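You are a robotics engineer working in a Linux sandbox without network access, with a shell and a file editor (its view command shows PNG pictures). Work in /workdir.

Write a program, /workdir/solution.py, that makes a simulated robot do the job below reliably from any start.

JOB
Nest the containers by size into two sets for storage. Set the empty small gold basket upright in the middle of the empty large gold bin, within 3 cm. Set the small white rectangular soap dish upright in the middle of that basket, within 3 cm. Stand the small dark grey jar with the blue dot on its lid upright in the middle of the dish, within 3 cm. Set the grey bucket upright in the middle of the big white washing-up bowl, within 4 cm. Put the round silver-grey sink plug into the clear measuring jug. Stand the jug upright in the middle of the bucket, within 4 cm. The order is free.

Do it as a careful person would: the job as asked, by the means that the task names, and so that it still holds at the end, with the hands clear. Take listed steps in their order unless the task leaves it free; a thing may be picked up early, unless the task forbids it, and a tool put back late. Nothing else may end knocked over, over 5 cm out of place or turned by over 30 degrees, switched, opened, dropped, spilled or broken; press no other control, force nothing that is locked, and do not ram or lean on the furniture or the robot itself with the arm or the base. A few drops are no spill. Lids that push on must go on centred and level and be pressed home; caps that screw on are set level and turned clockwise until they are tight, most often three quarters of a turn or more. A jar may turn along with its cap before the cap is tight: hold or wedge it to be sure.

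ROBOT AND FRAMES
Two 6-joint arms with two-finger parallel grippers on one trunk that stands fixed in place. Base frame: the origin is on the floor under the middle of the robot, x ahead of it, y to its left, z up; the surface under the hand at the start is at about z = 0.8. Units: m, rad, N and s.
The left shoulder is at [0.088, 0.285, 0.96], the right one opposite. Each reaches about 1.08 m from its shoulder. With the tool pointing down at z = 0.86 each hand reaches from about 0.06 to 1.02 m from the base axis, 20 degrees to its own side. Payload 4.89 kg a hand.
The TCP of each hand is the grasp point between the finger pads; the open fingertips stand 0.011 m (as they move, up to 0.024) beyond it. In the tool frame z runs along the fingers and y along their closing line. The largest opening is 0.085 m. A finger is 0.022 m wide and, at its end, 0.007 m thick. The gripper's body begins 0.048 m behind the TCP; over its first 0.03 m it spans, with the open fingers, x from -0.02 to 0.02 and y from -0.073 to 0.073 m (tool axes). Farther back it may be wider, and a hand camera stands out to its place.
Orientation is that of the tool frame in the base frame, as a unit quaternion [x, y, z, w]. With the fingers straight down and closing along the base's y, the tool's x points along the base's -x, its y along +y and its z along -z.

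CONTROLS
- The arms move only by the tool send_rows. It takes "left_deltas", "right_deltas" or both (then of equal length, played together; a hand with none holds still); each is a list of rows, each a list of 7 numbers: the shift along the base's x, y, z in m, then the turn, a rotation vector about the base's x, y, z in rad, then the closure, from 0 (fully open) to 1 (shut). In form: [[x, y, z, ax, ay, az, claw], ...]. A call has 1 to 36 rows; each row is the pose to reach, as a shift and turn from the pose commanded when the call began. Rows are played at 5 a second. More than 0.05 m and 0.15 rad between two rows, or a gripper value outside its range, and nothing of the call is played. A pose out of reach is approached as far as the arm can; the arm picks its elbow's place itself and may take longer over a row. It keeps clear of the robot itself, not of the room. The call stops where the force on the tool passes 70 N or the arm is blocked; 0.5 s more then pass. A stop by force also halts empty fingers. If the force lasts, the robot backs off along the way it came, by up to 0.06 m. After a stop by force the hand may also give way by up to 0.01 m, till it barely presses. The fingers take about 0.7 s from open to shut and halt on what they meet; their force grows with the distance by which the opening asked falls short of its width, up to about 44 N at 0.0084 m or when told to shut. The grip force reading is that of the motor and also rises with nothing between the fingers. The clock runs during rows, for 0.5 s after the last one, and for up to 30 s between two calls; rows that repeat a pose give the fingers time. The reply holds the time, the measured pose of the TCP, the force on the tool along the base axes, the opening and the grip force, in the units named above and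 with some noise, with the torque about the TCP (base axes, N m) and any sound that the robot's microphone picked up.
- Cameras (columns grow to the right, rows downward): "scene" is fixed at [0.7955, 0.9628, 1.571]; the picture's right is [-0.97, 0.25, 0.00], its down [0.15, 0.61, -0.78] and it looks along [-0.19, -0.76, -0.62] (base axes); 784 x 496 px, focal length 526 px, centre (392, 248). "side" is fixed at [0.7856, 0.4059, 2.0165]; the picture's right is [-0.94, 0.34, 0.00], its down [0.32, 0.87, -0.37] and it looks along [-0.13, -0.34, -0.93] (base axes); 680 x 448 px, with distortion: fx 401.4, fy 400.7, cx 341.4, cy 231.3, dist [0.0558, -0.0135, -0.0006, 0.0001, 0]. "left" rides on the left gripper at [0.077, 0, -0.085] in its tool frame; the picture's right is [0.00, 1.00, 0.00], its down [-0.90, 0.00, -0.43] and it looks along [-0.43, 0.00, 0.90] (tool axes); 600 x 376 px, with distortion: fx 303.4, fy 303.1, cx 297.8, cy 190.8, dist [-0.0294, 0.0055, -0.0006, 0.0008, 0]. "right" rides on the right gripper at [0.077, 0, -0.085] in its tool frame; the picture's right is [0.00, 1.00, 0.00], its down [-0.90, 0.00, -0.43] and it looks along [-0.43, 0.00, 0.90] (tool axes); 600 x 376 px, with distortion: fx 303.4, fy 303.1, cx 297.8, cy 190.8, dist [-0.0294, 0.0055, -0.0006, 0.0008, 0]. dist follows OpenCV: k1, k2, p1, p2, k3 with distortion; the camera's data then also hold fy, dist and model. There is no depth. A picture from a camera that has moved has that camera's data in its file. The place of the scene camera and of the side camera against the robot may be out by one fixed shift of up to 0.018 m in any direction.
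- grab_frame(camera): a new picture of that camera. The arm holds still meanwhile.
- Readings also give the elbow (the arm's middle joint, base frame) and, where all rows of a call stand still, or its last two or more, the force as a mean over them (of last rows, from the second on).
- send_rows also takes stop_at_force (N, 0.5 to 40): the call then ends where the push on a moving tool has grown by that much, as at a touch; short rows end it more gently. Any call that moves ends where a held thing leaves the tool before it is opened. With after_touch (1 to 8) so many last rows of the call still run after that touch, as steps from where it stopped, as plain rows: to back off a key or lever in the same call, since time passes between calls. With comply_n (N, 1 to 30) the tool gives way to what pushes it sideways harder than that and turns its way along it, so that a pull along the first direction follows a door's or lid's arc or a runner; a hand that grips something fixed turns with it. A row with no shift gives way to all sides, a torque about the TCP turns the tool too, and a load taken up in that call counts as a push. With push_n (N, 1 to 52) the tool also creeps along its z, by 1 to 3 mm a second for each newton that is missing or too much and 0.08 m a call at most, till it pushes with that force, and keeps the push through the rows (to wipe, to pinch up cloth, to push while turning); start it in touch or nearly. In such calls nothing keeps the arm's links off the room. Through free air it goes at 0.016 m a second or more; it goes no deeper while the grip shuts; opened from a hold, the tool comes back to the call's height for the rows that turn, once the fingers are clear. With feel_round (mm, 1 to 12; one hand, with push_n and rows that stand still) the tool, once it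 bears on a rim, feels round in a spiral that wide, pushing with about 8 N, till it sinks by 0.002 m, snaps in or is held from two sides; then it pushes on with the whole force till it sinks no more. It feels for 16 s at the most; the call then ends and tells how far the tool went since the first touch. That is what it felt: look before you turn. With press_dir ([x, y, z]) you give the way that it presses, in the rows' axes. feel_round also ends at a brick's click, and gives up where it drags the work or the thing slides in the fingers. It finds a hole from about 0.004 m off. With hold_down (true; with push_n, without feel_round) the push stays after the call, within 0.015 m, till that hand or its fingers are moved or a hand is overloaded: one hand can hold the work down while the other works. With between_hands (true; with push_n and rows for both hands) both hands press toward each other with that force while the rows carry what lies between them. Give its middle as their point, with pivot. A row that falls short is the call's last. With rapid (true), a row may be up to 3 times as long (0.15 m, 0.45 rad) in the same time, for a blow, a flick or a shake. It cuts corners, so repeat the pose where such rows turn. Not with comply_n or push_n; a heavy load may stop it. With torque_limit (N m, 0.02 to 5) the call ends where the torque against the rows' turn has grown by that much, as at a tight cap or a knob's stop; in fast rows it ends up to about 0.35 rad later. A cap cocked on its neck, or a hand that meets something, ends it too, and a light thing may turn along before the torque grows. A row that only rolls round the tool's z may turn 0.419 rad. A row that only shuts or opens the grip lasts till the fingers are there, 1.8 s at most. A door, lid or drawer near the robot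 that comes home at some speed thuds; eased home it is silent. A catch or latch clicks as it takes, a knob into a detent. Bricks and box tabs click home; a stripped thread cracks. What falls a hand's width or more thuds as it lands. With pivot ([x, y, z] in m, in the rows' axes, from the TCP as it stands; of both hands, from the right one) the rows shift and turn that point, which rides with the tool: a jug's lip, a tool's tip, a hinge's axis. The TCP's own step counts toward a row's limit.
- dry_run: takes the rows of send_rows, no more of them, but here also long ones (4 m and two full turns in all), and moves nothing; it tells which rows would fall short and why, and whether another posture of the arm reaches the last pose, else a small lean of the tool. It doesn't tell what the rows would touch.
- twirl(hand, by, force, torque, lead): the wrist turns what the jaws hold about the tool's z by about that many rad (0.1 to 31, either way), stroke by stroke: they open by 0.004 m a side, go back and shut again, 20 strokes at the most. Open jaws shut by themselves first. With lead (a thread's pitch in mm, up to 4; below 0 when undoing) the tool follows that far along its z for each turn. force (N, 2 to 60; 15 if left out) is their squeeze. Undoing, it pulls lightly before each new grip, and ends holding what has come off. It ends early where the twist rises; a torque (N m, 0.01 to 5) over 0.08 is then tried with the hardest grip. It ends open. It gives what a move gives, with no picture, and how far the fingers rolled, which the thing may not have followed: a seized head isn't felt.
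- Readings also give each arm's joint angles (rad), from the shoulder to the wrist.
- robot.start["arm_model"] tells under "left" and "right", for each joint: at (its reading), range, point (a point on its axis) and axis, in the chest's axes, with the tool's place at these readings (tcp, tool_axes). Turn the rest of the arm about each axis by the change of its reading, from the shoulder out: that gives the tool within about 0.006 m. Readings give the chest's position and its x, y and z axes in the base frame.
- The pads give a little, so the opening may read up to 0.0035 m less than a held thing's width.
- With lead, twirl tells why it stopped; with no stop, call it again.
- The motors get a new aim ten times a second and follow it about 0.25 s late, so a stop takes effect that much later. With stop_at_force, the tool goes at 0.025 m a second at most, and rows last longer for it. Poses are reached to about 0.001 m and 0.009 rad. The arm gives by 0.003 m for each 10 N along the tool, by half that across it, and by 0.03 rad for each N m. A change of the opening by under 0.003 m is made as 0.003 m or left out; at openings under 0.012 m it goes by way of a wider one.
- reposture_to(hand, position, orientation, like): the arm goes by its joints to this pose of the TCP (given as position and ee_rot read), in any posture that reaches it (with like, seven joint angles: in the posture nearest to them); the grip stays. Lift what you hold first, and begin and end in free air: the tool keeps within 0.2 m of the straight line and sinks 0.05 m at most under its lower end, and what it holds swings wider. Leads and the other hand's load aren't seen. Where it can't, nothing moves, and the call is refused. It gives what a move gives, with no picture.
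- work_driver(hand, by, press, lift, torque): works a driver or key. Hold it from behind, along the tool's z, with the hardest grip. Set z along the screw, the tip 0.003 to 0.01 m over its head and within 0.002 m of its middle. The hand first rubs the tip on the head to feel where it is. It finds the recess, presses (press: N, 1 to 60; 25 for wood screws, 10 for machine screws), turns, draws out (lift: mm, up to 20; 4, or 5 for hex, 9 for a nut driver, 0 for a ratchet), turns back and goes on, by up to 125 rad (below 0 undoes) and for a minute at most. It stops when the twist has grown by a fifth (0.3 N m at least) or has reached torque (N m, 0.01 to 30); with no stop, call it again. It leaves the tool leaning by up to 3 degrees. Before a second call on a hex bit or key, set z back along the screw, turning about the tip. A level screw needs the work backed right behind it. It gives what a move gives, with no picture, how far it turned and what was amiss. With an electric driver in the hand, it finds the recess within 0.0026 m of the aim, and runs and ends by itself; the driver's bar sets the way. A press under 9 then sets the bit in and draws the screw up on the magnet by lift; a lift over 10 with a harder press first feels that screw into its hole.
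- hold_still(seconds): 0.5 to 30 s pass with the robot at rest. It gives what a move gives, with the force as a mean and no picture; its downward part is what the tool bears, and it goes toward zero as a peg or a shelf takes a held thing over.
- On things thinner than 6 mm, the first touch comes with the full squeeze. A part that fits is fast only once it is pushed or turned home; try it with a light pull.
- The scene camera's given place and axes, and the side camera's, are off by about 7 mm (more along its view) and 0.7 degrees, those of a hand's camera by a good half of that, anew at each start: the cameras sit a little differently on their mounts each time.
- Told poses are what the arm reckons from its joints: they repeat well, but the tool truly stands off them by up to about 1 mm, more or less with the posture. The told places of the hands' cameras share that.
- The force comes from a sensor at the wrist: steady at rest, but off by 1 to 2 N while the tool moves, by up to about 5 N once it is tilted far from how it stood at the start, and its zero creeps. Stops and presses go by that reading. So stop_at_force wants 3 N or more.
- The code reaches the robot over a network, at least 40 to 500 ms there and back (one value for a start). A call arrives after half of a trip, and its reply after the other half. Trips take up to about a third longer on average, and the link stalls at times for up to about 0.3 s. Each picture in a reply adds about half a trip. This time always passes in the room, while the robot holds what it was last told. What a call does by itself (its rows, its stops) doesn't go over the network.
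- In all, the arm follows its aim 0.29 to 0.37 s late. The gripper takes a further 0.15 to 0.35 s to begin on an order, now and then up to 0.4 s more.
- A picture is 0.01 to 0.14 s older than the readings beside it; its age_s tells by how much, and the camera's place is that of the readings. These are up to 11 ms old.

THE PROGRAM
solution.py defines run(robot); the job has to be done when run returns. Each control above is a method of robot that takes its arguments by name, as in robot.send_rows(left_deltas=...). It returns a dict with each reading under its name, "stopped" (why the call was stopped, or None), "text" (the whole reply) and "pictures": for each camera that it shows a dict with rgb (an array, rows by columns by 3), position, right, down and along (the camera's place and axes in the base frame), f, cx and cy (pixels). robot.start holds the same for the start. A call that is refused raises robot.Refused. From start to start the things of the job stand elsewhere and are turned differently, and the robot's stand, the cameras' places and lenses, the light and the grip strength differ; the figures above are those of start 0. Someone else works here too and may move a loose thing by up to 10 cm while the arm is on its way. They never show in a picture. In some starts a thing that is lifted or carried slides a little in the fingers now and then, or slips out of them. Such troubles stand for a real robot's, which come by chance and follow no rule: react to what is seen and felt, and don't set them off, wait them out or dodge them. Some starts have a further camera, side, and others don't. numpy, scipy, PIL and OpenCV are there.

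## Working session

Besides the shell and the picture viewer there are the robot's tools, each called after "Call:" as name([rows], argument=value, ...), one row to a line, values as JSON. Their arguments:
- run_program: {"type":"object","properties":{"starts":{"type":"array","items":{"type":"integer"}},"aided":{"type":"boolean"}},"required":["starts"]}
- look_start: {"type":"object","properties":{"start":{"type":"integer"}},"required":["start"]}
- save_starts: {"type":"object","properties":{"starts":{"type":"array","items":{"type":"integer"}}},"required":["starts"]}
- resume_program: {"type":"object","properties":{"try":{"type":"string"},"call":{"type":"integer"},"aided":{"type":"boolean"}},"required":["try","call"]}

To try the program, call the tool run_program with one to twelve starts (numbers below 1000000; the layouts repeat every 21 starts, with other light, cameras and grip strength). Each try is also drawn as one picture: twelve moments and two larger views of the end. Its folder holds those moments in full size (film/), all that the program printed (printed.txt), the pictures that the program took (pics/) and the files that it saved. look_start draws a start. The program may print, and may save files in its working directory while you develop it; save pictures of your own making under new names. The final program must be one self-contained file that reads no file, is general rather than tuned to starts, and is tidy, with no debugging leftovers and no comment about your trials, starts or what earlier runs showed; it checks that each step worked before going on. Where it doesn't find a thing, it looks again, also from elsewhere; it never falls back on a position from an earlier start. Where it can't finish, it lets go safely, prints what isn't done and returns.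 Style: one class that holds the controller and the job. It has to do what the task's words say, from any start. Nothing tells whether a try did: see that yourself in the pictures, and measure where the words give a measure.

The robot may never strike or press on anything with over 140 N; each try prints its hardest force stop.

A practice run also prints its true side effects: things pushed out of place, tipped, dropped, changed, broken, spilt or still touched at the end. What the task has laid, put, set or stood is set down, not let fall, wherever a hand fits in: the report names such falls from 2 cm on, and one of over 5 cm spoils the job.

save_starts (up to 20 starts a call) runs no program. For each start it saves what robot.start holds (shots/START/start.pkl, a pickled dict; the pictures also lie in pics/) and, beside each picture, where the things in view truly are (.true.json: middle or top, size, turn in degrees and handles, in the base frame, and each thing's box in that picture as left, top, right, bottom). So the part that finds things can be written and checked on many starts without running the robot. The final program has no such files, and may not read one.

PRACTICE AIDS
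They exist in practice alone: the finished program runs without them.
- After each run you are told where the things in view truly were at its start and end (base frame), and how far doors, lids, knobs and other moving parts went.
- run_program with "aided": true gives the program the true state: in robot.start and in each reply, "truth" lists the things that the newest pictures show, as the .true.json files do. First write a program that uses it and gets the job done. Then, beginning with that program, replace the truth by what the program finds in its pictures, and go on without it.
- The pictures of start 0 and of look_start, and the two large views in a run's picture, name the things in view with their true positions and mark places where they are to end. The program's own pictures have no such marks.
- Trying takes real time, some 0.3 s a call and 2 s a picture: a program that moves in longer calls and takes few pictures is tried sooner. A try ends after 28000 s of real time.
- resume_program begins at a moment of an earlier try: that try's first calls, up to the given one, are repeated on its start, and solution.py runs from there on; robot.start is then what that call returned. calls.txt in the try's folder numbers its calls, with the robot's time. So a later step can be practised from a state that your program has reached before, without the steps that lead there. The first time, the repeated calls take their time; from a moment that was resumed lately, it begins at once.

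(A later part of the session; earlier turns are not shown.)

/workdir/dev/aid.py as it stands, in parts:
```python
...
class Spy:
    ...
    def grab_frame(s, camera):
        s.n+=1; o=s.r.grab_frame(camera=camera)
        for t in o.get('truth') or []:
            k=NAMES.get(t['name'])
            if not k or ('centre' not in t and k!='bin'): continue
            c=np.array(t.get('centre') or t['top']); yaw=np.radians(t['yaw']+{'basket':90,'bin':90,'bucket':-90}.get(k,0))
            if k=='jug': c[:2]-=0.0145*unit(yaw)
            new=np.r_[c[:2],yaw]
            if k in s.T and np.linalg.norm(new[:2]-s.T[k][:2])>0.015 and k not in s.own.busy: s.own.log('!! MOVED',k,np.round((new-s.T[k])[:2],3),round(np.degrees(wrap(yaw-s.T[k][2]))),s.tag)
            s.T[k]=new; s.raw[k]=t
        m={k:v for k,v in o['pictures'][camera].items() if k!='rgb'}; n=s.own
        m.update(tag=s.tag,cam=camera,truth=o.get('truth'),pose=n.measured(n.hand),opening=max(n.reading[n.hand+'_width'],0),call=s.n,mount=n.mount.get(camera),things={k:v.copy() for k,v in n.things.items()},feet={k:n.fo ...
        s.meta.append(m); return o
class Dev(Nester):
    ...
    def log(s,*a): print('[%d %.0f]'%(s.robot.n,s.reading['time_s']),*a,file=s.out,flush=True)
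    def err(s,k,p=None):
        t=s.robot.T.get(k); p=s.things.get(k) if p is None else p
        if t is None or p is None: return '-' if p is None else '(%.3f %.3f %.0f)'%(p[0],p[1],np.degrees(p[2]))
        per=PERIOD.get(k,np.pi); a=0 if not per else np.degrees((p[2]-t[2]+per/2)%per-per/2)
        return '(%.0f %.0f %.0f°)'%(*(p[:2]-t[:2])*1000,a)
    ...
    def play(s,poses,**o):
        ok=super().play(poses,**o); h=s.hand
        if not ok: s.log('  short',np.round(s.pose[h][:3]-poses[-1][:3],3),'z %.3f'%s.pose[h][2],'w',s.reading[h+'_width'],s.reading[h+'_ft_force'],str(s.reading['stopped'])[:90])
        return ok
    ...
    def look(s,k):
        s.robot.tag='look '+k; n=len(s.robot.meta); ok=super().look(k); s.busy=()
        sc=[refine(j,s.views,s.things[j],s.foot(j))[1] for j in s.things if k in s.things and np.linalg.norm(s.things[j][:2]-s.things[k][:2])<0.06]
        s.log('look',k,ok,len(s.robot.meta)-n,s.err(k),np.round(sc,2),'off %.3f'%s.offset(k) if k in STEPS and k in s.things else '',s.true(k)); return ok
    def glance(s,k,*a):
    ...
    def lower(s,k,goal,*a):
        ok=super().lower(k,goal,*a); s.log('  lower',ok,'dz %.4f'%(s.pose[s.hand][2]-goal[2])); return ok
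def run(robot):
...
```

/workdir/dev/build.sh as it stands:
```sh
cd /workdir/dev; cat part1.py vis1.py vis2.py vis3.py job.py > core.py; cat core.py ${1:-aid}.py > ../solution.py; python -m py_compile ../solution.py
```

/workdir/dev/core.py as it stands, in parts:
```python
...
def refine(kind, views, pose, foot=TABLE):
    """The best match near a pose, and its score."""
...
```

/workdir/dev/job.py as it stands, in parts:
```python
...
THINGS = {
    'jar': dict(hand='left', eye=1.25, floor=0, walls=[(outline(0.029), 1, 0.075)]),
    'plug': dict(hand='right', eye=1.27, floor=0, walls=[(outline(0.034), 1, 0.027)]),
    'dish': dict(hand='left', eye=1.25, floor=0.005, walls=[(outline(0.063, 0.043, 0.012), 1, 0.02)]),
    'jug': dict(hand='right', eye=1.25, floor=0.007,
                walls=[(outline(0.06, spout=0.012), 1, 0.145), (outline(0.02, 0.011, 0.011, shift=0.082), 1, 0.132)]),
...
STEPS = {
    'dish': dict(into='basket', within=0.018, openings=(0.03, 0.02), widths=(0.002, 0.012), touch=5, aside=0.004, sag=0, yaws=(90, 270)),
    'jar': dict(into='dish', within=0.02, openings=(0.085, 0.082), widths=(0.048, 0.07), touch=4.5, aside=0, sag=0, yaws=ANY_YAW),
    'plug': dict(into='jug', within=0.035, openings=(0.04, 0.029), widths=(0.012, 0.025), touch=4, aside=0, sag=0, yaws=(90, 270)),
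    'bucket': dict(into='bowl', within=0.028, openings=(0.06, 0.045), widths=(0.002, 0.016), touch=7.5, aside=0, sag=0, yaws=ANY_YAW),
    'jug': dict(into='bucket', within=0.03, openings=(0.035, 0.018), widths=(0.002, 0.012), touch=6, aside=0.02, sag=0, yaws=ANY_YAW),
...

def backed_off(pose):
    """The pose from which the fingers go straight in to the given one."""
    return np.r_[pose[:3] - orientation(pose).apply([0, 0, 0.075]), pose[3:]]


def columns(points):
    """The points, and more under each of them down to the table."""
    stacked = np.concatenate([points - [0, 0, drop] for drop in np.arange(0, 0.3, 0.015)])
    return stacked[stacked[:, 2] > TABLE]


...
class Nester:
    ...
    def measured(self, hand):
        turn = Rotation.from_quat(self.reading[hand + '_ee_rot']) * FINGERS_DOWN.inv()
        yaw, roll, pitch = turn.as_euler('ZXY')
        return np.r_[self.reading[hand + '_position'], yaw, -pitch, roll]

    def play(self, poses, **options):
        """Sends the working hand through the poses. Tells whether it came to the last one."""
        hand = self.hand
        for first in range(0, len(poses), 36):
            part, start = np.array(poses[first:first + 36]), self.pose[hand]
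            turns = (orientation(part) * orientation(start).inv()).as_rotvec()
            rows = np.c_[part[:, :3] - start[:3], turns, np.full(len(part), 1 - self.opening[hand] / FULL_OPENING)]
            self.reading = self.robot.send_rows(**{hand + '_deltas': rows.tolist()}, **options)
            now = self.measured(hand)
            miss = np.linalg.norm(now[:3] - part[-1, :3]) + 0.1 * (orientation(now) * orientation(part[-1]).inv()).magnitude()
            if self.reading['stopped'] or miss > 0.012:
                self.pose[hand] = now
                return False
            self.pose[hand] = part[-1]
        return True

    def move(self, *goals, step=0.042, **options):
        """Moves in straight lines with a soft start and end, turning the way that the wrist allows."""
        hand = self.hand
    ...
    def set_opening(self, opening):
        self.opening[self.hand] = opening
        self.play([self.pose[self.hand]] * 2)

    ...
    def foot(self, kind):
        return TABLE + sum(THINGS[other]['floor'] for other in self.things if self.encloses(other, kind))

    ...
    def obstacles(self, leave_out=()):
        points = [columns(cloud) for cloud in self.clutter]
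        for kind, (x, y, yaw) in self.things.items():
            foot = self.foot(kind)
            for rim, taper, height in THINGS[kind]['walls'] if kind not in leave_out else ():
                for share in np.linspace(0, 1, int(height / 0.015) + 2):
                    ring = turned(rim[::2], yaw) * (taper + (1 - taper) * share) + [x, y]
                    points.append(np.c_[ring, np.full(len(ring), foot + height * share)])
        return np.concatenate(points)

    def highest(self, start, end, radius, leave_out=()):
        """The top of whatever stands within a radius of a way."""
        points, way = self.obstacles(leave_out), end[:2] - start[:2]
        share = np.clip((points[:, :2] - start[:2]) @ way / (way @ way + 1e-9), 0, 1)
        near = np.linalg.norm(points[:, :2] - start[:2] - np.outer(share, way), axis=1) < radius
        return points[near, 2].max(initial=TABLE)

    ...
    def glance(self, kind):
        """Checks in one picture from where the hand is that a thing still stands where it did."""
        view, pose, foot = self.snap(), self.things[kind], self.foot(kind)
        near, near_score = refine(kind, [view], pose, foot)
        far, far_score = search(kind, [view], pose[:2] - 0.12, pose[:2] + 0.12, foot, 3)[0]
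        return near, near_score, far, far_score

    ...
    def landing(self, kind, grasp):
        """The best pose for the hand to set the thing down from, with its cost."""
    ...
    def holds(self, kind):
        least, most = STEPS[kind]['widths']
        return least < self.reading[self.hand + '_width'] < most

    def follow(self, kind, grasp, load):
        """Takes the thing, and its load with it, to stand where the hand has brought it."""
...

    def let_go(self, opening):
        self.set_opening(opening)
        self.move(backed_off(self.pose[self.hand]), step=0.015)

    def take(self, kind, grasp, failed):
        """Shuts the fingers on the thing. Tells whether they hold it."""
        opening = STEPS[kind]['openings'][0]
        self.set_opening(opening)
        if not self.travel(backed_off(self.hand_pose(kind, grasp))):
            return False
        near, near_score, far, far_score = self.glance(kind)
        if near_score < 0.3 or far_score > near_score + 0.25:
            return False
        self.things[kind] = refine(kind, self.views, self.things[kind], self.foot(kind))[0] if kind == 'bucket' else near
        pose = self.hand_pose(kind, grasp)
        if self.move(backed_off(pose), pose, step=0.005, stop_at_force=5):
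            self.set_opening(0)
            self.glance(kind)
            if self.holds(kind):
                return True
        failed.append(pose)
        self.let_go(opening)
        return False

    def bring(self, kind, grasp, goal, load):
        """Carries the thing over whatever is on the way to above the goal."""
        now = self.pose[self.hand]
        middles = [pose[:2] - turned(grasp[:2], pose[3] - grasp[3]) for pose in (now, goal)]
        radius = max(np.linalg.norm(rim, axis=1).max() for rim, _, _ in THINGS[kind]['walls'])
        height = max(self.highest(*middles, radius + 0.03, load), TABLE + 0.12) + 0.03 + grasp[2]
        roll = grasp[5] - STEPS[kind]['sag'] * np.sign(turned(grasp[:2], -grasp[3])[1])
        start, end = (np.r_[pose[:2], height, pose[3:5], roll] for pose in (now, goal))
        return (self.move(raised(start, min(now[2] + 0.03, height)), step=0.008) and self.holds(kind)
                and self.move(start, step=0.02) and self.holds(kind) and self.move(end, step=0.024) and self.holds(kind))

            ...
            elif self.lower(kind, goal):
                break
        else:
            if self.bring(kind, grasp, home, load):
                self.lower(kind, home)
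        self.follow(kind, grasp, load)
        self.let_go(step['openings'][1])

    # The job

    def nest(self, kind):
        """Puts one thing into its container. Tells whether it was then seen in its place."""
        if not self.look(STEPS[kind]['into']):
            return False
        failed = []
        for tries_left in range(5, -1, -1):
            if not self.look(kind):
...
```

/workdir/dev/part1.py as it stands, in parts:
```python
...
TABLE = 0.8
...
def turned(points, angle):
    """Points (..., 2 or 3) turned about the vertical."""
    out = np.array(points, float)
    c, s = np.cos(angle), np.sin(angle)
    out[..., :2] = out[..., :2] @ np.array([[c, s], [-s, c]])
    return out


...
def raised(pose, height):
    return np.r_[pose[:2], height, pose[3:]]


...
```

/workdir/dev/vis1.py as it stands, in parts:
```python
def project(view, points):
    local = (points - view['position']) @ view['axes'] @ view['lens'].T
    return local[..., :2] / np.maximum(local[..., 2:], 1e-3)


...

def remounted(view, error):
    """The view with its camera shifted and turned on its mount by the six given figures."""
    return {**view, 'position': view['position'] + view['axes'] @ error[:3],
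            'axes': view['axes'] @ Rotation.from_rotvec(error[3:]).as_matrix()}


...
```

View /workdir/view/a.png

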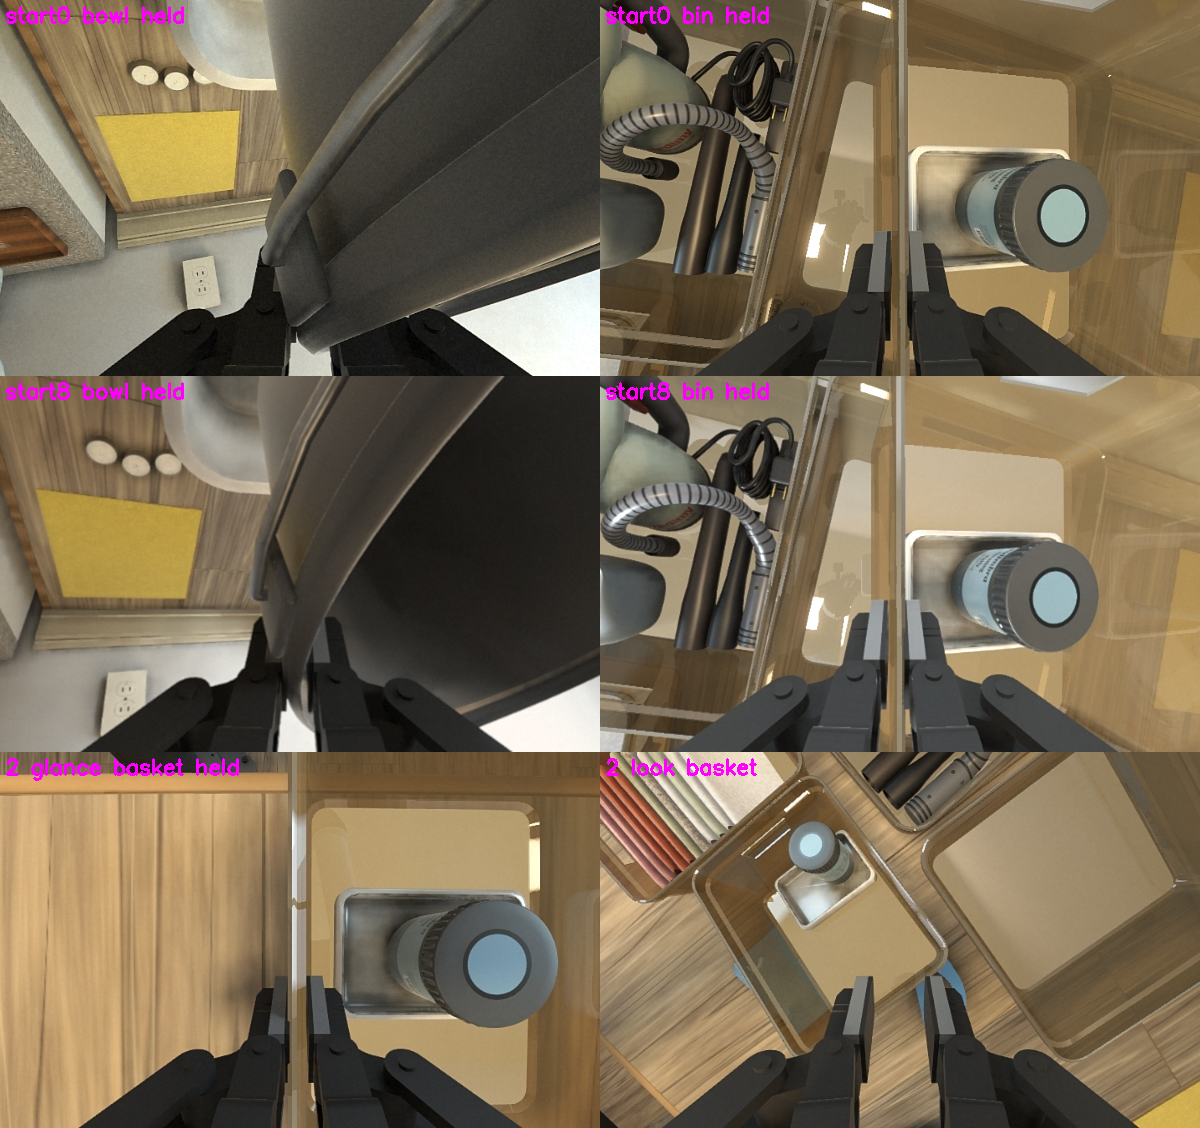

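```bash
cd /workdir/dev; python - <<'E'
s=open('vis1.py').read()
s=s.replace('''def remounted(view, error):''','''def hidden_by(view, points):
    """The view without the part that a solid thing, given by points all round it, covers."""
    ahead = points[(points - view['position']) @ view['axes'][:, 2] > 0.01]
    if len(ahead) < 3:
        return view
    cover = cv2.fillConvexPoly(np.zeros_like(view['free']), cv2.convexHull(project(view, ahead).astype(np.int32)), 1)
    free = view['free'] * (1 - cv2.dilate(cover, np.ones((7, 7))))
    return {**view, 'free': free, 'cues': {name: cue * free[..., None] for name, cue in view['cues'].items()}}


def remounted(view, error):''')
open('vis1.py','w').write(s)

s=open('job.py').read()
s=s.replace('''def backed_off(pose):''','''def surface(kind, pose, foot):
    """Points all over the walls of a thing."""
    rings = []
    for rim, taper, height in THINGS[kind]['walls']:
        for share in np.linspace(0, 1, int(height / 0.015) + 2):
            ring = turned(rim[::2], pose[2]) * (taper + (1 - taper) * share) + pose[:2]
            rings.append(np.c_[ring, np.full(len(ring), foot + height * share)])
    return np.concatenate(rings)


def backed_off(pose):''')
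a=s.index("        points = [columns(cloud) for cloud in self.clutter]"); b=s.index("    def highest(")
s=s[:a]+'''        return np.concatenate([columns(cloud) for cloud in self.clutter]
                              + [surface(kind, pose, self.foot(kind)) for kind, pose in self.things.items() if kind not in leave_out])

'''+s[b:]
s=s.replace('''            return False
        found, score = refine(kind, views, pose, foot)
''','''            return False
        if kind == 'bowl' and 'bucket' in self.load(kind):
            bucket = surface('bucket', self.things['bucket'], foot)
            views = [hidden_by(view, bucket[bucket[:, 2] > foot + 0.14]) for view in views]
        found, score = refine(kind, views, pose, foot)
''')
a=s.index("    def let_go("); b=s.index("    def take(")
s=s[:a]+'''    def let_go(self, opening):
        self.set_opening(opening)
        self.move(backed_off(self.pose[self.hand]), step=0.015)

    def release(self, kind):
        if kind != 'plug':
            return self.let_go(STEPS[kind]['openings'][1])
        # Open fingers would wedge in the jug's mouth: they lift off its rim, and come out shut.
        self.move(raised(self.pose[self.hand], self.pose[self.hand][2] + 0.003))
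        self.set_opening(STEPS[kind]['openings'][1])
        self.let_go(0.014)

'''+s[b:]
a=s.index("    def bring("); b=s.index("    # The job")
s=s[:a]+'''    def bring(self, kind, grasp, goal, load, extra=0):
        """Carries the thing over whatever is on the way to above the goal."""
        now = self.pose[self.hand]
        middles = [pose[:2] - turned(grasp[:2], pose[3] - grasp[3]) for pose in (now, goal)]
        radius = max(np.linalg.norm(rim, axis=1).max() for rim, _, _ in THINGS[kind]['walls'])
        # A wide thing held by its rim may droop.
        height = max(self.highest(*middles, radius + 0.03, load), TABLE + 0.12) + 0.025 + 0.3 * radius + grasp[2] + extra
        roll = grasp[5] - STEPS[kind]['sag'] * np.sign(turned(grasp[:2], -grasp[3])[1])
        start, end = (np.r_[pose[:2], height, pose[3:5], roll] for pose in (now, goal))
        return (self.move(raised(start, min(now[2] + 0.03, height)), step=0.008) and self.holds(kind)
                and self.move(start, step=0.02) and self.holds(kind) and self.move(end, step=0.024) and self.holds(kind))

    def lower(self, kind, goal):
        """Lowers the thing till it stands. Tells whether that is at about the goal's height."""
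        if not self.move(raised(goal, goal[2] + 0.06), step=0.005, stop_at_force=4):
            return False
        for _ in range(2):
            self.move(raised(goal, goal[2] - 0.006), step=0.003, stop_at_force=STEPS[kind]['touch'])
            if self.pose[self.hand][2] < goal[2] + 0.015:
                break
        return self.pose[self.hand][2] < goal[2] + 0.04

    def deliver(self, kind, grasp, load):
        """Stands the held thing in its container. Tells whether that went well."""
        into = STEPS[kind]['into']
        for attempt in range(3):
            cost, goal = self.landing(kind, grasp)
            if cost == np.inf or not self.holds(kind):
                break
            if not self.bring(kind, grasp, goal, load, 0.015 * attempt):
                continue
            near, near_score, far, far_score = self.glance(into)
            if far_score > max(near_score + 0.25, 0.5):
                self.things[into] = far
            elif self.lower(kind, goal):
                return True
        return False

    def transfer(self, kind, grasp, failed):
        """One try at taking a thing to its container. If it won't go in, it is put back."""
        load = self.load(kind)
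        if not self.take(kind, grasp, failed):
            return
        home = self.pose[self.hand]
        if not self.deliver(kind, grasp, load):
            for attempt in range(3):
                if not self.holds(kind) or self.bring(kind, grasp, home, load, 0.03) and self.lower(kind, home):
                    break
        self.follow(kind, grasp, load)
        self.release(kind)

'''+s[b:]
open('job.py','w').write(s)

s=open('aid.py').read()
s=s.replace("        if not ok: s.log('  short'","""        m=np.linalg.norm(s.measured(h)[:3]-s.pose[h][:3])
        if m>0.003: s.log('  miss %.4f'%m,np.round(s.pose[h],2))
        if not ok and 'changed by as much' not in str(s.reading['stopped']): s.log('  short'""")
s=s.replace("s.log('  lower',ok,'dz %.4f'%(s.pose[s.hand][2]-goal[2]))","s.log('  lower',ok,'dz %.4f'%(s.pose[s.hand][2]-goal[2]),'w',s.reading[s.hand+'_width'])")
s=s.replace("feet={k:n.foot(k) for k in n.things})","feet={k:n.foot(k) for k in n.things},busy=n.busy,grasp=getattr(n,'grasp',None),cmd=n.pose[n.hand])")
s=s.replace("""        sc=[refine(j,s.views,s.things[j],s.foot(j))[1] for j in s.things if k in s.things and np.linalg.norm(s.things[j][:2]-s.things[k][:2])<0.06]
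        s.log('look',k,ok,len(s.robot.meta)-n,s.err(k),np.round(sc,2),""","""        sc=['%s%s%.2f'%(j,s.err(j),refine(j,s.views,s.things[j],s.foot(j))[1]) for j in s.things if k in s.things and np.linalg.norm(s.things[j][:2]-s.things[k][:2])<0.06]
        s.log('look',k,ok,len(s.robot.meta)-n,*sc,""")
open('aid.py','w').write(s)
E
sh build.sh
```

```text
(no output)
```

Call:
run_program(starts=[0,2,3,8,10,52], aided=true)

```text
start 0: the program ran to its end; ended at 776 s after 348 calls; force stops 0; side effects: none; picture: runs/013_start0/film.png
truly, at the start (base frame, m): tape basket middle [0.467, 0.532, 0.859], turned -90.0 degrees; party goods bin top [1.05, 0.23, 0.803], turned -91.0 degrees; soap dish middle [0.381, 0.178, 0.81], turned -90.0 degrees; tape basket top [0.467, 0.532, 0.803], turned -90.0 degrees; cleaning putty jar middle [0.55, 0.28, 0.835], turned -90.0 degrees; soap dish top [0.381, 0.178, 0.805], turned -90.0 degrees; bucket middle [0.97, -0.08, 0.932], turned -90.0 degrees; basin top [0.565, -0.184, 0.804], turned 179.0 degrees; plug middle [0.786, -0.487, 0.813], turned 134.0 degrees; measuring jug middle [0.685, 0.15, 0.872], turned 0.0 degrees; bucket top [0.97, -0.08, 0.804], turned -90.0 degrees; cleaning putty jar lid middle [0.55, 0.28, 0.869], turned -90.0 degrees; washing up bowl middle [0.565, -0.184, 0.875], turned 179.0 degrees; bucket handle middle [0.837, -0.08, 1.038], turned to 93.0 degrees (shut 93.0, open -93.0); cleaning rag middle [0.684, 0.321, 0.805], its own corners [[0.62, 0.388, 0.801], [0.619, 0.385, 0.803], [0.616, 0.383, 0.805], [0.625, 0.389, 0.808]], 27% lying open; cleaning rag middle [0.67, 0.576, 0.836], its own corners [[0.7, 0.649, 0.806], [0.696, 0.646, 0.805], [0.692, 0.646,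 0.804], [0.682, 0.649, 0.804]], 11% lying open
truly, at the end (base frame, m): tape basket middle [1.054, 0.219, 0.862], turned 102.0 degrees; party goods bin top [1.05, 0.229, 0.803], turned -91.0 degrees; soap dish middle [1.058, 0.219, 0.816], turned 102.0 degrees; tape basket top [1.054, 0.219, 0.806], turned 102.0 degrees; cleaning putty jar middle [1.058, 0.218, 0.846], turned 133.0 degrees; soap dish top [1.058, 0.219, 0.811], turned 102.0 degrees; bucket middle [0.562, -0.181, 0.936], turned -92.0 degrees; basin top [0.565, -0.184, 0.804], turned 179.0 degrees; plug middle [0.552, -0.159, 0.825], turned 135.0 degrees; measuring jug middle [0.568, -0.167, 0.88], turned -25.0 degrees; bucket top [0.562, -0.181, 0.808], turned -92.0 degrees; empty sheet box middle [0.47, -0.42, 0.865], turned -110.0 degrees; bucket handle middle [0.429, -0.177, 1.042], turned to 93.0 degrees (shut 93.0, open -93.0)
truly, parts that move: bucket handle turns from 93 (shut) to -93 (open) degrees: 93 at the start, 93 to 93 on the way, 93 at the end; staple remover handle turns from 0 (shut) to 16 (open) degrees: -0 at the start, -0 to -0 on the way, -0 at the end

start 2: the program ran to its end; ended at 788 s after 347 calls; force stops 0; side effects: none; picture: runs/013_start2/film.png
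truly, at the start (base frame, m): tape basket middle [0.484, 0.436, 0.859], turned -90.0 degrees; party goods bin top [1.05, 0.179, 0.803], turned -91.0 degrees; soap dish middle [0.392, 0.209, 0.81], turned -90.0 degrees; tape basket top [0.484, 0.436, 0.803], turned -90.0 degrees; cleaning putty jar middle [0.55, 0.23, 0.835], turned -90.0 degrees; soap dish top [0.392, 0.209, 0.805], turned -90.0 degrees; bucket middle [0.941, -0.125, 0.932], turned -3.0 degrees; basin top [0.558, -0.165, 0.804], turned 172.0 degrees; plug middle [0.747, -0.491, 0.813], turned 4.0 degrees; measuring jug middle [0.685, 0.1, 0.872], turned 0.0 degrees; bucket top [0.941, -0.125, 0.804], turned -3.0 degrees; washing up bowl middle [0.558, -0.165, 0.875], turned 172.0 degrees; cleaning putty jar lid middle [0.55, 0.23, 0.869], turned -90.0 degrees; cleaning rag middle [0.684, 0.271, 0.805], its own corners [[0.62, 0.338, 0.801], [0.619, 0.334, 0.803], [0.616, 0.333, 0.805], [0.625, 0.339, 0.808]], 27% lying open; empty sheet box middle [0.47, -0.47, 0.865], turned -110.0 degrees; bucket handle middle [0.934, -0.258, 1.038], turned to 93.0 degrees (shut 93.0, open -93.0)
truly, at the end (base frame, m): tape basket middle [1.057, 0.168, 0.862], turned 102.0 degrees; party goods bin top [1.05, 0.179, 0.803], turned -91.0 degrees; soap dish middle [1.061, 0.169, 0.816], turned 102.0 degrees; tape basket top [1.057, 0.168, 0.806], turned 102.0 degrees; cleaning putty jar middle [1.06, 0.168, 0.846], turned 132.0 degrees; soap dish top [1.061, 0.169, 0.811], turned 102.0 degrees; bucket middle [0.556, -0.17, 0.936], turned 8.0 degrees; basin top [0.558, -0.165, 0.804], turned 172.0 degrees; plug middle [0.532, -0.156, 0.825], turned 50.0 degrees; measuring jug middle [0.552, -0.157, 0.88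], turned -3.0 degrees; bucket top [0.556, -0.17, 0.808], turned 8.0 degrees; bucket handle middle [0.576, -0.301, 1.042], turned to 93.0 degrees (shut 93.0, open -93.0); empty sheet box middle [0.47, -0.47, 0.865], turned -110.0 degrees
truly, parts that move: bucket handle turns from 93 (shut) to -93 (open) degrees: 93 at the start, 93 to 93 on the way, 93 at the end; staple remover handle turns from 0 (shut) to 16 (open) degrees: -0 at the start, -0 to -0 on the way, -0 at the end

start 3: the program ran to its end; ended at 758 s after 335 calls; force stops 0; side effects: none; picture: runs/013_start3/film.png
truly, at the start (base frame, m): tape basket middle [0.503, 0.438, 0.859], turned -90.0 degrees; party goods bin top [1.05, 0.129, 0.803], turned -91.0 degrees; soap dish middle [0.478, 0.06, 0.81], turned -90.0 degrees; tape basket top [0.503, 0.438, 0.803], turned -90.0 degrees; cleaning putty jar middle [0.55, 0.18, 0.835], turned -90.0 degrees; soap dish top [0.478, 0.06, 0.805], turned -90.0 degrees; bucket middle [0.97, -0.18, 0.932], turned -90.0 degrees; basin top [0.549, -0.274, 0.804], turned -175.0 degrees; plug middle [0.752, -0.572, 0.813], turned -34.0 degrees; measuring jug middle [0.654, -0.007, 0.872], turned -176.0 degrees; bucket top [0.97, -0.18, 0.804], turned -90.0 degrees; cleaning putty jar lid middle [0.55, 0.18, 0.869], turned -90.0 degrees; washing up bowl middle [0.549, -0.274, 0.875], turned -175.0 degrees; bucket handle middle [0.837, -0.18, 1.038], turned to 93.0 degrees (shut 93.0, open -93.0); cleaning rag middle [0.684, 0.221, 0.805], its own corners [[0.62, 0.288, 0.801], [0.619, 0.284, 0.803], [0.616, 0.283, 0.805], [0.625, 0.289, 0.808]], 27% lying open; empty sheet box middle [0.47, -0.52, 0.865], turned -110.0 degrees
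truly, at the end (base frame, m): tape basket middle [1.053, 0.117, 0.862], turned 102.0 degrees; party goods bin top [1.05, 0.129, 0.803], turned -91.0 degrees; soap dish middle [1.05, 0.115, 0.816], turned 102.0 degrees; tape basket top [1.053, 0.117, 0.806], turned 102.0 degrees; cleaning putty jar middle [1.05, 0.115, 0.846], turned 132.0 degrees; soap dish top [1.05, 0.115, 0.811], turned 102.0 degrees; bucket middle [0.547, -0.272, 0.936], turned -100.0 degrees; basin top [0.549, -0.274, 0.804], turned -175.0 degrees; plug middle [0.673, -0.006, 0.817], turned 24.0 degrees; measuring jug middle [0.655, -0.008, 0.872], turned -175.0 degrees; bucket top [0.547, -0.272, 0.808], turned -100.0 degrees; bucket handle middle [0.416, -0.25, 1.042], turned to 93.0 degrees (shut 93.0, open -93.0); empty sheet box middle [0.47, -0.52, 0.865], turned -110.0 degrees
truly, parts that move: bucket handle turns from 93 (shut) to -93 (open) degrees: 93 at the start, 93 to 93 on the way, 93 at the end; staple remover handle turns from 0 (shut) to 16 (open) degrees: -0 at the start, -0 to -0 on the way, -0 at the end
Not done: the bucket does not stand in the bowl.
Not done: the jug does not stand in the bucket.

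start 8: the program ran to its end; ended at 503 s after 222 calls; force stops 0; side effects: none; picture: runs/013_start8/film.png
truly, at the start (base frame, m): tape basket middle [0.394, 0.42, 0.859], turned -90.0 degrees; party goods bin top [1.0, 0.229, 0.803], turned -91.0 degrees; soap dish middle [0.412, 0.217, 0.81], turned -90.0 degrees; tape basket top [0.394, 0.42, 0.803], turned -90.0 degrees; cleaning putty jar middle [0.5, 0.28, 0.835], turned -90.0 degrees; soap dish top [0.412, 0.217, 0.805], turned -90.0 degrees; bucket middle [0.92, -0.08, 0.932], turned -90.0 degrees; basin top [0.539, -0.143, 0.804], turned 97.0 degrees; plug middle [0.583, -0.484, 0.813], turned 102.0 degrees; measuring jug middle [0.635, 0.15, 0.872], turned 0.0 degrees; bucket top [0.92, -0.08, 0.804], turned -90.0 degrees; washing up bowl middle [0.539, -0.143, 0.875], turned 97.0 degrees; bucket handle middle [0.787, -0.08, 1.038], turned to 93.0 degrees (shut 93.0, open -93.0); cleaning putty jar lid middle [0.5, 0.28, 0.869], turned -90.0 degrees
truly, at the end (base frame, m): tape basket middle [1.0, 0.217, 0.862], turned 101.0 degrees; party goods bin top [1.0, 0.229, 0.803], turned -91.0 degrees; soap dish middle [0.999, 0.217, 0.816], turned 101.0 degrees; tape basket top [1.0, 0.217, 0.806], turned 101.0 degrees; cleaning putty jar middle [1.001, 0.217, 0.846], turned 146.0 degrees; soap dish top [0.999, 0.217, 0.811], turned 101.0 degrees; bucket middle [0.536, -0.141, 0.936], turned -96.0 degrees; basin top [0.539, -0.143, 0.804], turned 97.0 degrees; plug middle [0.523, -0.128, 0.825], turned 90.0 degrees; measuring jug middle [0.537, -0.13, 0.88], turned -11.0 degrees; bucket top [0.536, -0.141, 0.808], turned -96.0 degrees; empty sheet box middle [0.42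, -0.42, 0.865], turned -110.0 degrees
truly, parts that move: bucket handle turns from 93 (shut) to -93 (open) degrees: 93 at the start, 93 to 93 on the way, 93 at the end; staple remover handle turns from 0 (shut) to 16 (open) degrees: -0 at the start, -0 to -0 on the way, -0 at the end

start 10: the program ran to its end; ended at 732 s after 337 calls; force stops 0; side effects: none; picture: runs/013_start10/film.png
truly, at the start (base frame, m): tape basket middle [0.343, 0.428, 0.859], turned -90.0 degrees; party goods bin top [0.95, 0.129, 0.803], turned -91.0 degrees; soap dish middle [0.314, 0.049, 0.81], turned -90.0 degrees; tape basket top [0.343, 0.428, 0.803], turned -90.0 degrees; cleaning putty jar middle [0.45, 0.18, 0.835], turned -90.0 degrees; soap dish top [0.314, 0.049, 0.805], turned -90.0 degrees; bucket middle [0.87, -0.18, 0.932], turned -90.0 degrees; basin top [0.423, -0.213, 0.804], turned 91.0 degrees; plug middle [0.72, -0.579, 0.813], turned -75.0 degrees; measuring jug middle [0.585, 0.05, 0.872], turned 0.0 degrees; bucket top [0.87, -0.18, 0.804], turned -90.0 degrees; bucket handle middle [0.737, -0.18, 1.038], turned to 93.0 degrees (shut 93.0, open -93.0); washing up bowl middle [0.423, -0.213, 0.875], turned 91.0 degrees; cleaning putty jar lid middle [0.45, 0.18, 0.869], turned -90.0 degrees; cleaning rag middle [0.584, 0.221, 0.805], its own corners [[0.52, 0.288, 0.801], [0.519, 0.284, 0.803], [0.516, 0.283, 0.805], [0.525, 0.289, 0.808]], 27% lying open; cleaning rag middle [0.57, 0.476, 0.836], its own corners [[0.6, 0.549, 0.806], [0.596, 0.546, 0.805], [0.592, 0.546, 0.804], [0.582, 0.549, 0.804]], 11% lying open
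truly, at the end (base frame, m): tape basket middle [0.955, 0.118, 0.862], turned 102.0 degrees; party goods bin top [0.95, 0.129, 0.803], turned -91.0 degrees; soap dish middle [0.956, 0.122, 0.816], turned 102.0 degrees; tape basket top [0.955, 0.118, 0.806], turned 102.0 degrees; cleaning putty jar middle [0.957, 0.123, 0.846], turned 148.0 degrees; soap dish top [0.956, 0.122, 0.811], turned 102.0 degrees; bucket middle [0.417, -0.215, 0.936], turned -90.0 degrees; basin top [0.423, -0.213, 0.804], turned 91.0 degrees; plug middle [0.566, 0.052, 0.817], turned -25.0 degrees; measuring jug middle [0.583, 0.05, 0.872], turned 1.0 degrees; bucket top [0.417, -0.215, 0.808], turned -90.0 degrees; empty sheet box middle [0.37, -0.52, 0.865], turned -110.0 degrees; bucket handle middle [0.284, -0.215, 1.042], turned to 93.0 degrees (shut 93.0, open -93.0); small sanitizer bottle pump middle [0.585, 0.814, 0.959], slid to -0.0 (shut 0.0, open 0.013); cleaning rag middle [0.57, 0.476, 0.836], its own corners [[0.6, 0.549, 0.806], [0.596, 0.546, 0.805], [0.592, 0.546, 0.804], [0.582, 0.549, 0.804]], 11% lying open
truly, parts that move: bucket handle turns from 93 (shut) to -93 (open) degrees: 93 at the start, 93 to 93 on the way, 93 at the end; small sanitizer bottle pump slides from 0 (shut) to 13 (open) mm: -0 at the start, -0 to -0 on the way, -0 at the end; staple remover handle turns from 0 (shut) to 16 (open) degrees: -0 at the start, -0 to -0 on the way, -0 at the end
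Not done: the bucket does not stand in the bowl.
Not done: the jug does not stand in the bucket.

start 52: the program ran to its end; ended at 560 s after 246 calls; force stops 0; side effects: none; picture: runs/013_start52/film.png
truly, at the start (base frame, m): tape basket middle [0.343, 0.428, 0.859], turned -90.0 degrees; party goods bin top [0.95, 0.129, 0.803], turned -91.0 degrees; soap dish middle [0.314, 0.049, 0.81], turned -90.0 degrees; tape basket top [0.343, 0.428, 0.803], turned -90.0 degrees; cleaning putty jar middle [0.45, 0.18, 0.835], turned -90.0 degrees; soap dish top [0.314, 0.049, 0.805], turned -90.0 degrees; bucket middle [0.87, -0.18, 0.932], turned -90.0 degrees; basin top [0.423, -0.213, 0.804], turned 91.0 degrees; plug middle [0.72, -0.579, 0.813], turned -75.0 degrees; measuring jug middle [0.585, 0.05, 0.872], turned 0.0 degrees; bucket top [0.87, -0.18, 0.804], turned -90.0 degrees; bucket handle middle [0.737, -0.18, 1.038], turned to 93.0 degrees (shut 93.0, open -93.0); washing up bowl middle [0.423, -0.213, 0.875], turned 91.0 degrees; cleaning putty jar lid middle [0.45, 0.18, 0.869], turned -90.0 degrees
truly, at the end (base frame, m): tape basket middle [0.954, 0.12, 0.862], turned 102.0 degrees; party goods bin top [0.95, 0.129, 0.803], turned -91.0 degrees; soap dish middle [0.955, 0.123, 0.816], turned 102.0 degrees; tape basket top [0.954, 0.12, 0.806], turned 102.0 degrees; cleaning putty jar middle [0.956, 0.121, 0.846], turned 148.0 degrees; soap dish top [0.955, 0.123, 0.811], turned 102.0 degrees; bucket middle [0.416, -0.216, 0.936], turned -90.0 degrees; basin top [0.423, -0.213, 0.804], turned 91.0 degrees; plug middle [0.4, -0.201, 0.825], turned -41.0 degrees; measuring jug middle [0.417, -0.207, 0.88],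 turned -18.0 degrees; bucket top [0.416, -0.216, 0.808], turned -90.0 degrees; empty sheet box middle [0.37, -0.52, 0.865], turned -110.0 degrees; bucket handle middle [0.284, -0.216, 1.042], turned to 93.0 degrees (shut 93.0, open -93.0); small sanitizer bottle pump middle [0.585, 0.814, 0.959], slid to -0.0 (shut 0.0, open 0.013); cleaning rag middle [0.57, 0.476, 0.836], its own corners [[0.6, 0.549, 0.806], [0.596, 0.546, 0.805], [0.592, 0.546, 0.804], [0.582, 0.549, 0.804]], 11% lying open
truly, parts that move: bucket handle turns from 93 (shut) to -93 (open) degrees: 93 at the start, 93 to 93 on the way, 93 at the end; small sanitizer bottle pump slides from 0 (shut) to 13 (open) mm: -0 at the start, -0 to -0 on the way, -0 at the end; staple remover handle turns from 0 (shut) to 16 (open) degrees: -0 at the start, -0 to -0 on the way, -0 at the end
```

```bash
cd /workdir/runs; for s in 0 2 3 8 10 52; do echo == $s; grep -E 'MOVED|miss|short|failed|False|no grasp|look (bucket|bowl|plug)|look jug.*bucket|glance (bowl|bin|bucket held)|look basket.*bin\(' 013_start$s/log.txt | cut -c1-190; grep lower 013_start$s/log.txt | awk '{printf "%s ", $6}'; echo; done
```

```text
== 0
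[99 213] look plug True 3 plug(-0 -1 0°)1.01 off 0.648 z0.800 tilt0
[122 265] look plug True 3 plug(1 -1 0°)0.91 jug(1 -1 -1°)1.20 off 0.003 z0.804 tilt0
[128 275] look bowl True 3 bowl(1 -1 -0°)1.23  z0.800 tilt0
[134 283] look bucket True 3 bucket(1 -1 -0°)1.24 off 0.418 z0.800 tilt0
[140 300]   glance bucket held (-0 2 74°) 0.14 (111 51 110°) 0.30 w 0.0092
[144 310]   glance bowl held (5 5 -3°) 0.37 (5 5 -3°) 0.37 w 0.0092 bucket z1.028 tilt2(6 -4 -2°)
[216 464] look bucket True 32 bucket(-0 -1 -0°)1.05 bowl(1 -0 -1°)0.50 off 0.004 z0.804 tilt0
[284 603] look bucket True 32 bucket(-0 -1 0°)1.05 bowl(1 0 -1°)0.51 off 0.004 z0.804 tilt0
[301 645]   glance bucket held (1 -1 1°) 1.19 (0 -1 0°) 1.19 w 0.0043 jug z1.122 tilt2(-2 -3 4°)
[312 675] look jug True 3 plug(0 -1 0°)0.77 jug(1 -1 -0°)1.00 bucket(-0 -1 -0°)1.09 bowl(1 0 -1°)0.41 off 0.021 z0.808 tilt0
[336 735]   glance bin held (0 -2 -0°) 0.43 (3 -2 -0°) 0.44 w 0.0067 basket z1.018 tilt2(2 -1 -1°)
[347 768] look basket True 3 jar(-0 -1 0°)1.03 dish(1 -1 0°)1.01 basket(1 -1 0°)1.13 bin(0 -1 -1°)0.88 off 0.012 z0.803 tilt0
0.0004 0.0007 0.0039 -0.0021 -0.0003 0.0012 
== 2
[99 214] look plug True 3 plug(-2 -0 0°)1.02 off 0.596 z0.800 tilt0
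[122 266] look plug True 3 plug(-1 -0 0°)0.90 jug(-2 -0 -0°)1.19 off 0.003 z0.804 tilt0
[128 276] look bowl True 3 bowl(-1 0 0°)1.17  z0.800 tilt0
[134 285] look bucket True 3 bucket(-1 -0 0°)1.16 off 0.385 z0.800 tilt0
[140 303]   glance bucket held (5 11 -101°) 0.12 (-14 88 -80°) 0.19 w 0.0064
[144 314]   glance bowl held (-2 -2 -0°) 0.42 (-24 -18 90°) 0.50 w 0.0069 bucket z1.008 tilt4(6 2 5°)
[216 474] look bucket True 32 bucket(-2 0 4°)0.90 bowl(-1 1 -0°)0.48 off 0.006 z0.804 tilt0
[284 619] look bucket True 32 bucket(-2 0 4°)0.90 bowl(-1 1 -0°)0.47 off 0.006 z0.804 tilt0
[300 655] !! MOVED plug [-0.126 -0.254] -10 glance bucket held
[300 655]   glance bucket held (-2 -0 1°) 0.99 (-2 -0 1°) 0.99 w 0.0053 jug z1.123 tilt2(2 2 -4°)
[311 685] look jug True 3 jug(-2 -1 -1°)0.84 bucket(-1 1 2°)1.04 bowl(-1 0 0°)0.45 off 0.022 z0.808 tilt0
[335 746]   glance bin held (1 -1 -0°) 0.43 (1 -1 -0°) 0.43 w 0.0069 basket z1.011 tilt4(0 -0 0°)
[346 781] look basket True 3 jar(0 -0 0°)1.02 dish(0 -1 0°)1.02 basket(0 -1 0°)1.12 bin(-0 -0 -1°)0.88 off 0.014 z0.803 tilt0
0.0003 0.0008 0.0032 0.0032 -0.0000 0.0039 
== 3
[40 100] !! MOVED dish [-0.038  0.078] -1 glance dish held
[42 104]   take failed 0.03
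[113 240] look plug True 3 plug(-1 -1 0°)1.02 off 0.572 z0.800 tilt0
[135 291] look plug True 3 plug(0 -0 0°)0.87 jug(1 0 -1°)1.18 off 0.003 z0.804 tilt0
[141 301] look bowl True 3 bowl(-0 -0 0°)1.21  z0.800 tilt0
[147 309] look bucket True 3 bucket(0 -1 -0°)1.33 off 0.432 z0.800 tilt0
[153 328]   glance bucket held (6 1 72°) 0.30 (31 -102 -110°) 0.55 w 0.0096
[157 339]   glance bowl held (3 4 -2°) 0.33 (3 4 -2°) 0.33 w 0.0096 bucket z1.020 tilt2(4 -0 -4°)
[229 497] look bucket False 32 bucket(-1 -0 -1°)0.98 bowl(0 -0 0°)0.43 off 0.004 z0.804 tilt0
[297 645] look bucket False 32 bucket(-1 -0 -2°)0.97 bowl(0 -0 0°)0.44 off 0.004 z0.804 tilt0
[322 714]   glance bin held (0 -1 -0°) 0.42 (1 -1 -0°) 0.43 w 0.0072 basket z1.019 tilt3(3 1 -0°)
[334 751] look basket True 3 jar(-1 -1 0°)1.03 dish(0 -1 -0°)1.02 basket(-1 -1 -0°)1.10 bin(-1 -1 -0°)0.87 off 0.013 z0.803 tilt0
0.0048 0.0008 0.0036 0.0023 0.0056 
== 8
[99 212] look plug True 3 plug(-1 1 0°)0.98 off 0.635 z0.800 tilt0
[121 261] look plug True 3 plug(0 1 0°)0.88 jug(-0 1 0°)1.03 off 0.001 z0.804 tilt0
[127 270] look bowl True 3 bowl(0 1 -0°)1.16  z0.800 tilt0
[133 279] look bucket True 3 bucket(0 0 -0°)1.18 off 0.386 z0.800 tilt0
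[139 297]   glance bucket held (10 1 91°) 0.13 (7 119 137°) 0.30 w 0.0084
[143 307]   glance bowl held (1 0 1°) 0.41 (-16 -22 -89°) 0.43 w 0.0084 bucket z1.028 tilt0(9 1 -4°)
[153 332] look bucket True 3 bucket(-1 1 -2°)1.02 bowl(0 1 0°)0.38 off 0.004 z0.804 tilt0
[159 342] look bucket True 3 bucket(-1 1 -1°)1.02 bowl(-0 1 0°)0.40 off 0.004 z0.804 tilt0
[175 381]   glance bucket held (-1 1 -0°) 0.99 (-1 1 0°) 0.99 w 0.0048 jug z1.124 tilt0(1 3 -1°)
[186 410] look jug True 3 plug(-1 0 0°)0.63 jug(-0 1 -1°)1.02 bucket(-1 1 4°)0.95 bowl(-0 1 0°)0.40 off 0.018 z0.808 tilt0
[210 469]   glance bin held (2 -0 -0°) 0.38 (2 -0 -0°) 0.38 w 0.0068 basket z1.019 tilt3(5 1 0°)
[221 494] look basket True 3 jar(-1 -0 0°)1.01 dish(-1 1 0°)0.98 basket(-1 0 0°)1.06 bin(-1 0 -1°)0.76 off 0.012 z0.803 tilt0
0.0002 0.0011 0.0045 0.0019 -0.0000 0.0057 
== 10
[92 201] !! MOVED basket [0.026 0.027] -6 look jar
[92 201] !! MOVED dish [0.023 0.026] -6 look jar
[111 233] look plug True 3 plug(-2 1 0°)0.98 off 0.645 z0.800 tilt0
[133 284] look plug True 3 plug(-1 -2 0°)0.88 jug(-0 -1 -0°)1.17 off 0.004 z0.804 tilt0
[139 294] look bowl True 3 bowl(-1 -0 -0°)1.26  z0.800 tilt0
[145 303] look bucket True 3 bucket(-2 -1 0°)1.25 off 0.447 z0.800 tilt0
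[151 321]   glance bucket held (5 -0 110°) 0.26 (35 120 -120°) 0.33 w 0.0076
[155 334]   glance bowl held (4 6 -3°) 0.31 (2 -74 1°) 0.32 w 0.0084 bucket z0.989 tilt5(-1 7 -4°)
[227 490] look bucket False 32 bucket(-1 0 -1°)1.03 bowl(-1 1 -0°)0.47 off 0.006 z0.804 tilt0
[295 627] look bucket False 32 bucket(-1 0 -1°)1.02 bowl(-1 0 -0°)0.48 off 0.006 z0.804 tilt0
[308 651] !! MOVED basket [0.021 0.021] -10 look basket
[308 651] !! MOVED dish [0.019 0.019] -10 look basket
[308 651] !! MOVED jar [0.017 0.019] -9 look basket
[325 691]   glance bin held (1 -1 -1°) 0.37 (103 -109 -78°) 0.31 w 0.0068 basket z1.016 tilt3(0 -2 0°)
[336 725] look basket True 3 jar(-2 -1 0°)1.02 dish(-1 -2 0°)1.00 basket(-1 -2 -0°)1.04 bin(-1 -1 -1°)0.82 off 0.012 z0.803 tilt0
0.0059 0.0012 0.0028 0.0146 0.0002 
== 52
[92 204] !! MOVED basket [0.025 0.026] -6 look jar
[92 204] !! MOVED dish [0.023 0.025] -6 look jar
[111 238] look plug True 3 plug(-0 -0 0°)1.03 off 0.647 z0.800 tilt0
[133 289] look plug True 3 plug(0 -1 0°)0.96 jug(-0 0 0°)1.28 off 0.004 z0.804 tilt0
[139 299] look bowl True 3 bowl(0 -0 -0°)1.29  z0.800 tilt0
[145 308] look bucket True 3 bucket(0 -0 -0°)1.26 off 0.448 z0.800 tilt0
[151 326]   glance bucket held (12 10 -108°) 0.18 (46 124 -116°) 0.32 w 0.0076
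[155 339]   glance bowl held (3 4 -1°) 0.43 (-18 -16 89°) 0.44 w 0.008 bucket z1.027 tilt1(8 3 -5°)
[171 375] look bucket True 6 bucket(0 -1 -2°)0.94 bowl(1 0 -0°)0.42 off 0.008 z0.804 tilt0
[177 385] look bucket True 3 bucket(-0 -1 -1°)0.98 bowl(1 -0 -0°)0.46 off 0.009 z0.804 tilt0
[193 420]   glance bucket held (-1 -0 -88°) 0.90 (-1 -0 -88°) 0.90 w 0.0053 jug z1.124 tilt0(3 2 -3°)
[204 450] look jug True 3 plug(-0 -1 0°)0.77 jug(-0 0 0°)0.85 bucket(-1 -1 -1°)1.02 bowl(1 0 0°)0.47 off 0.019 z0.808 tilt0
[217 477] !! MOVED basket [0.022 0.022] -10 look basket
[217 477] !! MOVED dish [0.018 0.02 ] -10 look basket
[217 477] !! MOVED jar [0.018 0.019] -9 look basket
[234 519]   glance bin held (0 1 -0°) 0.38 (0 1 -0°) 0.38 w 0.0067 basket z1.017 tilt3(1 -1 -1°)
[245 553] look basket True 3 jar(-1 1 0°)1.01 dish(-1 1 1°)1.04 basket(-1 0 0°)1.06 bin(-1 1 -1°)0.82 off 0.011 z0.803 tilt0
0.0004 0.0010 0.0032 0.0003 0.0003 0.0006 
```

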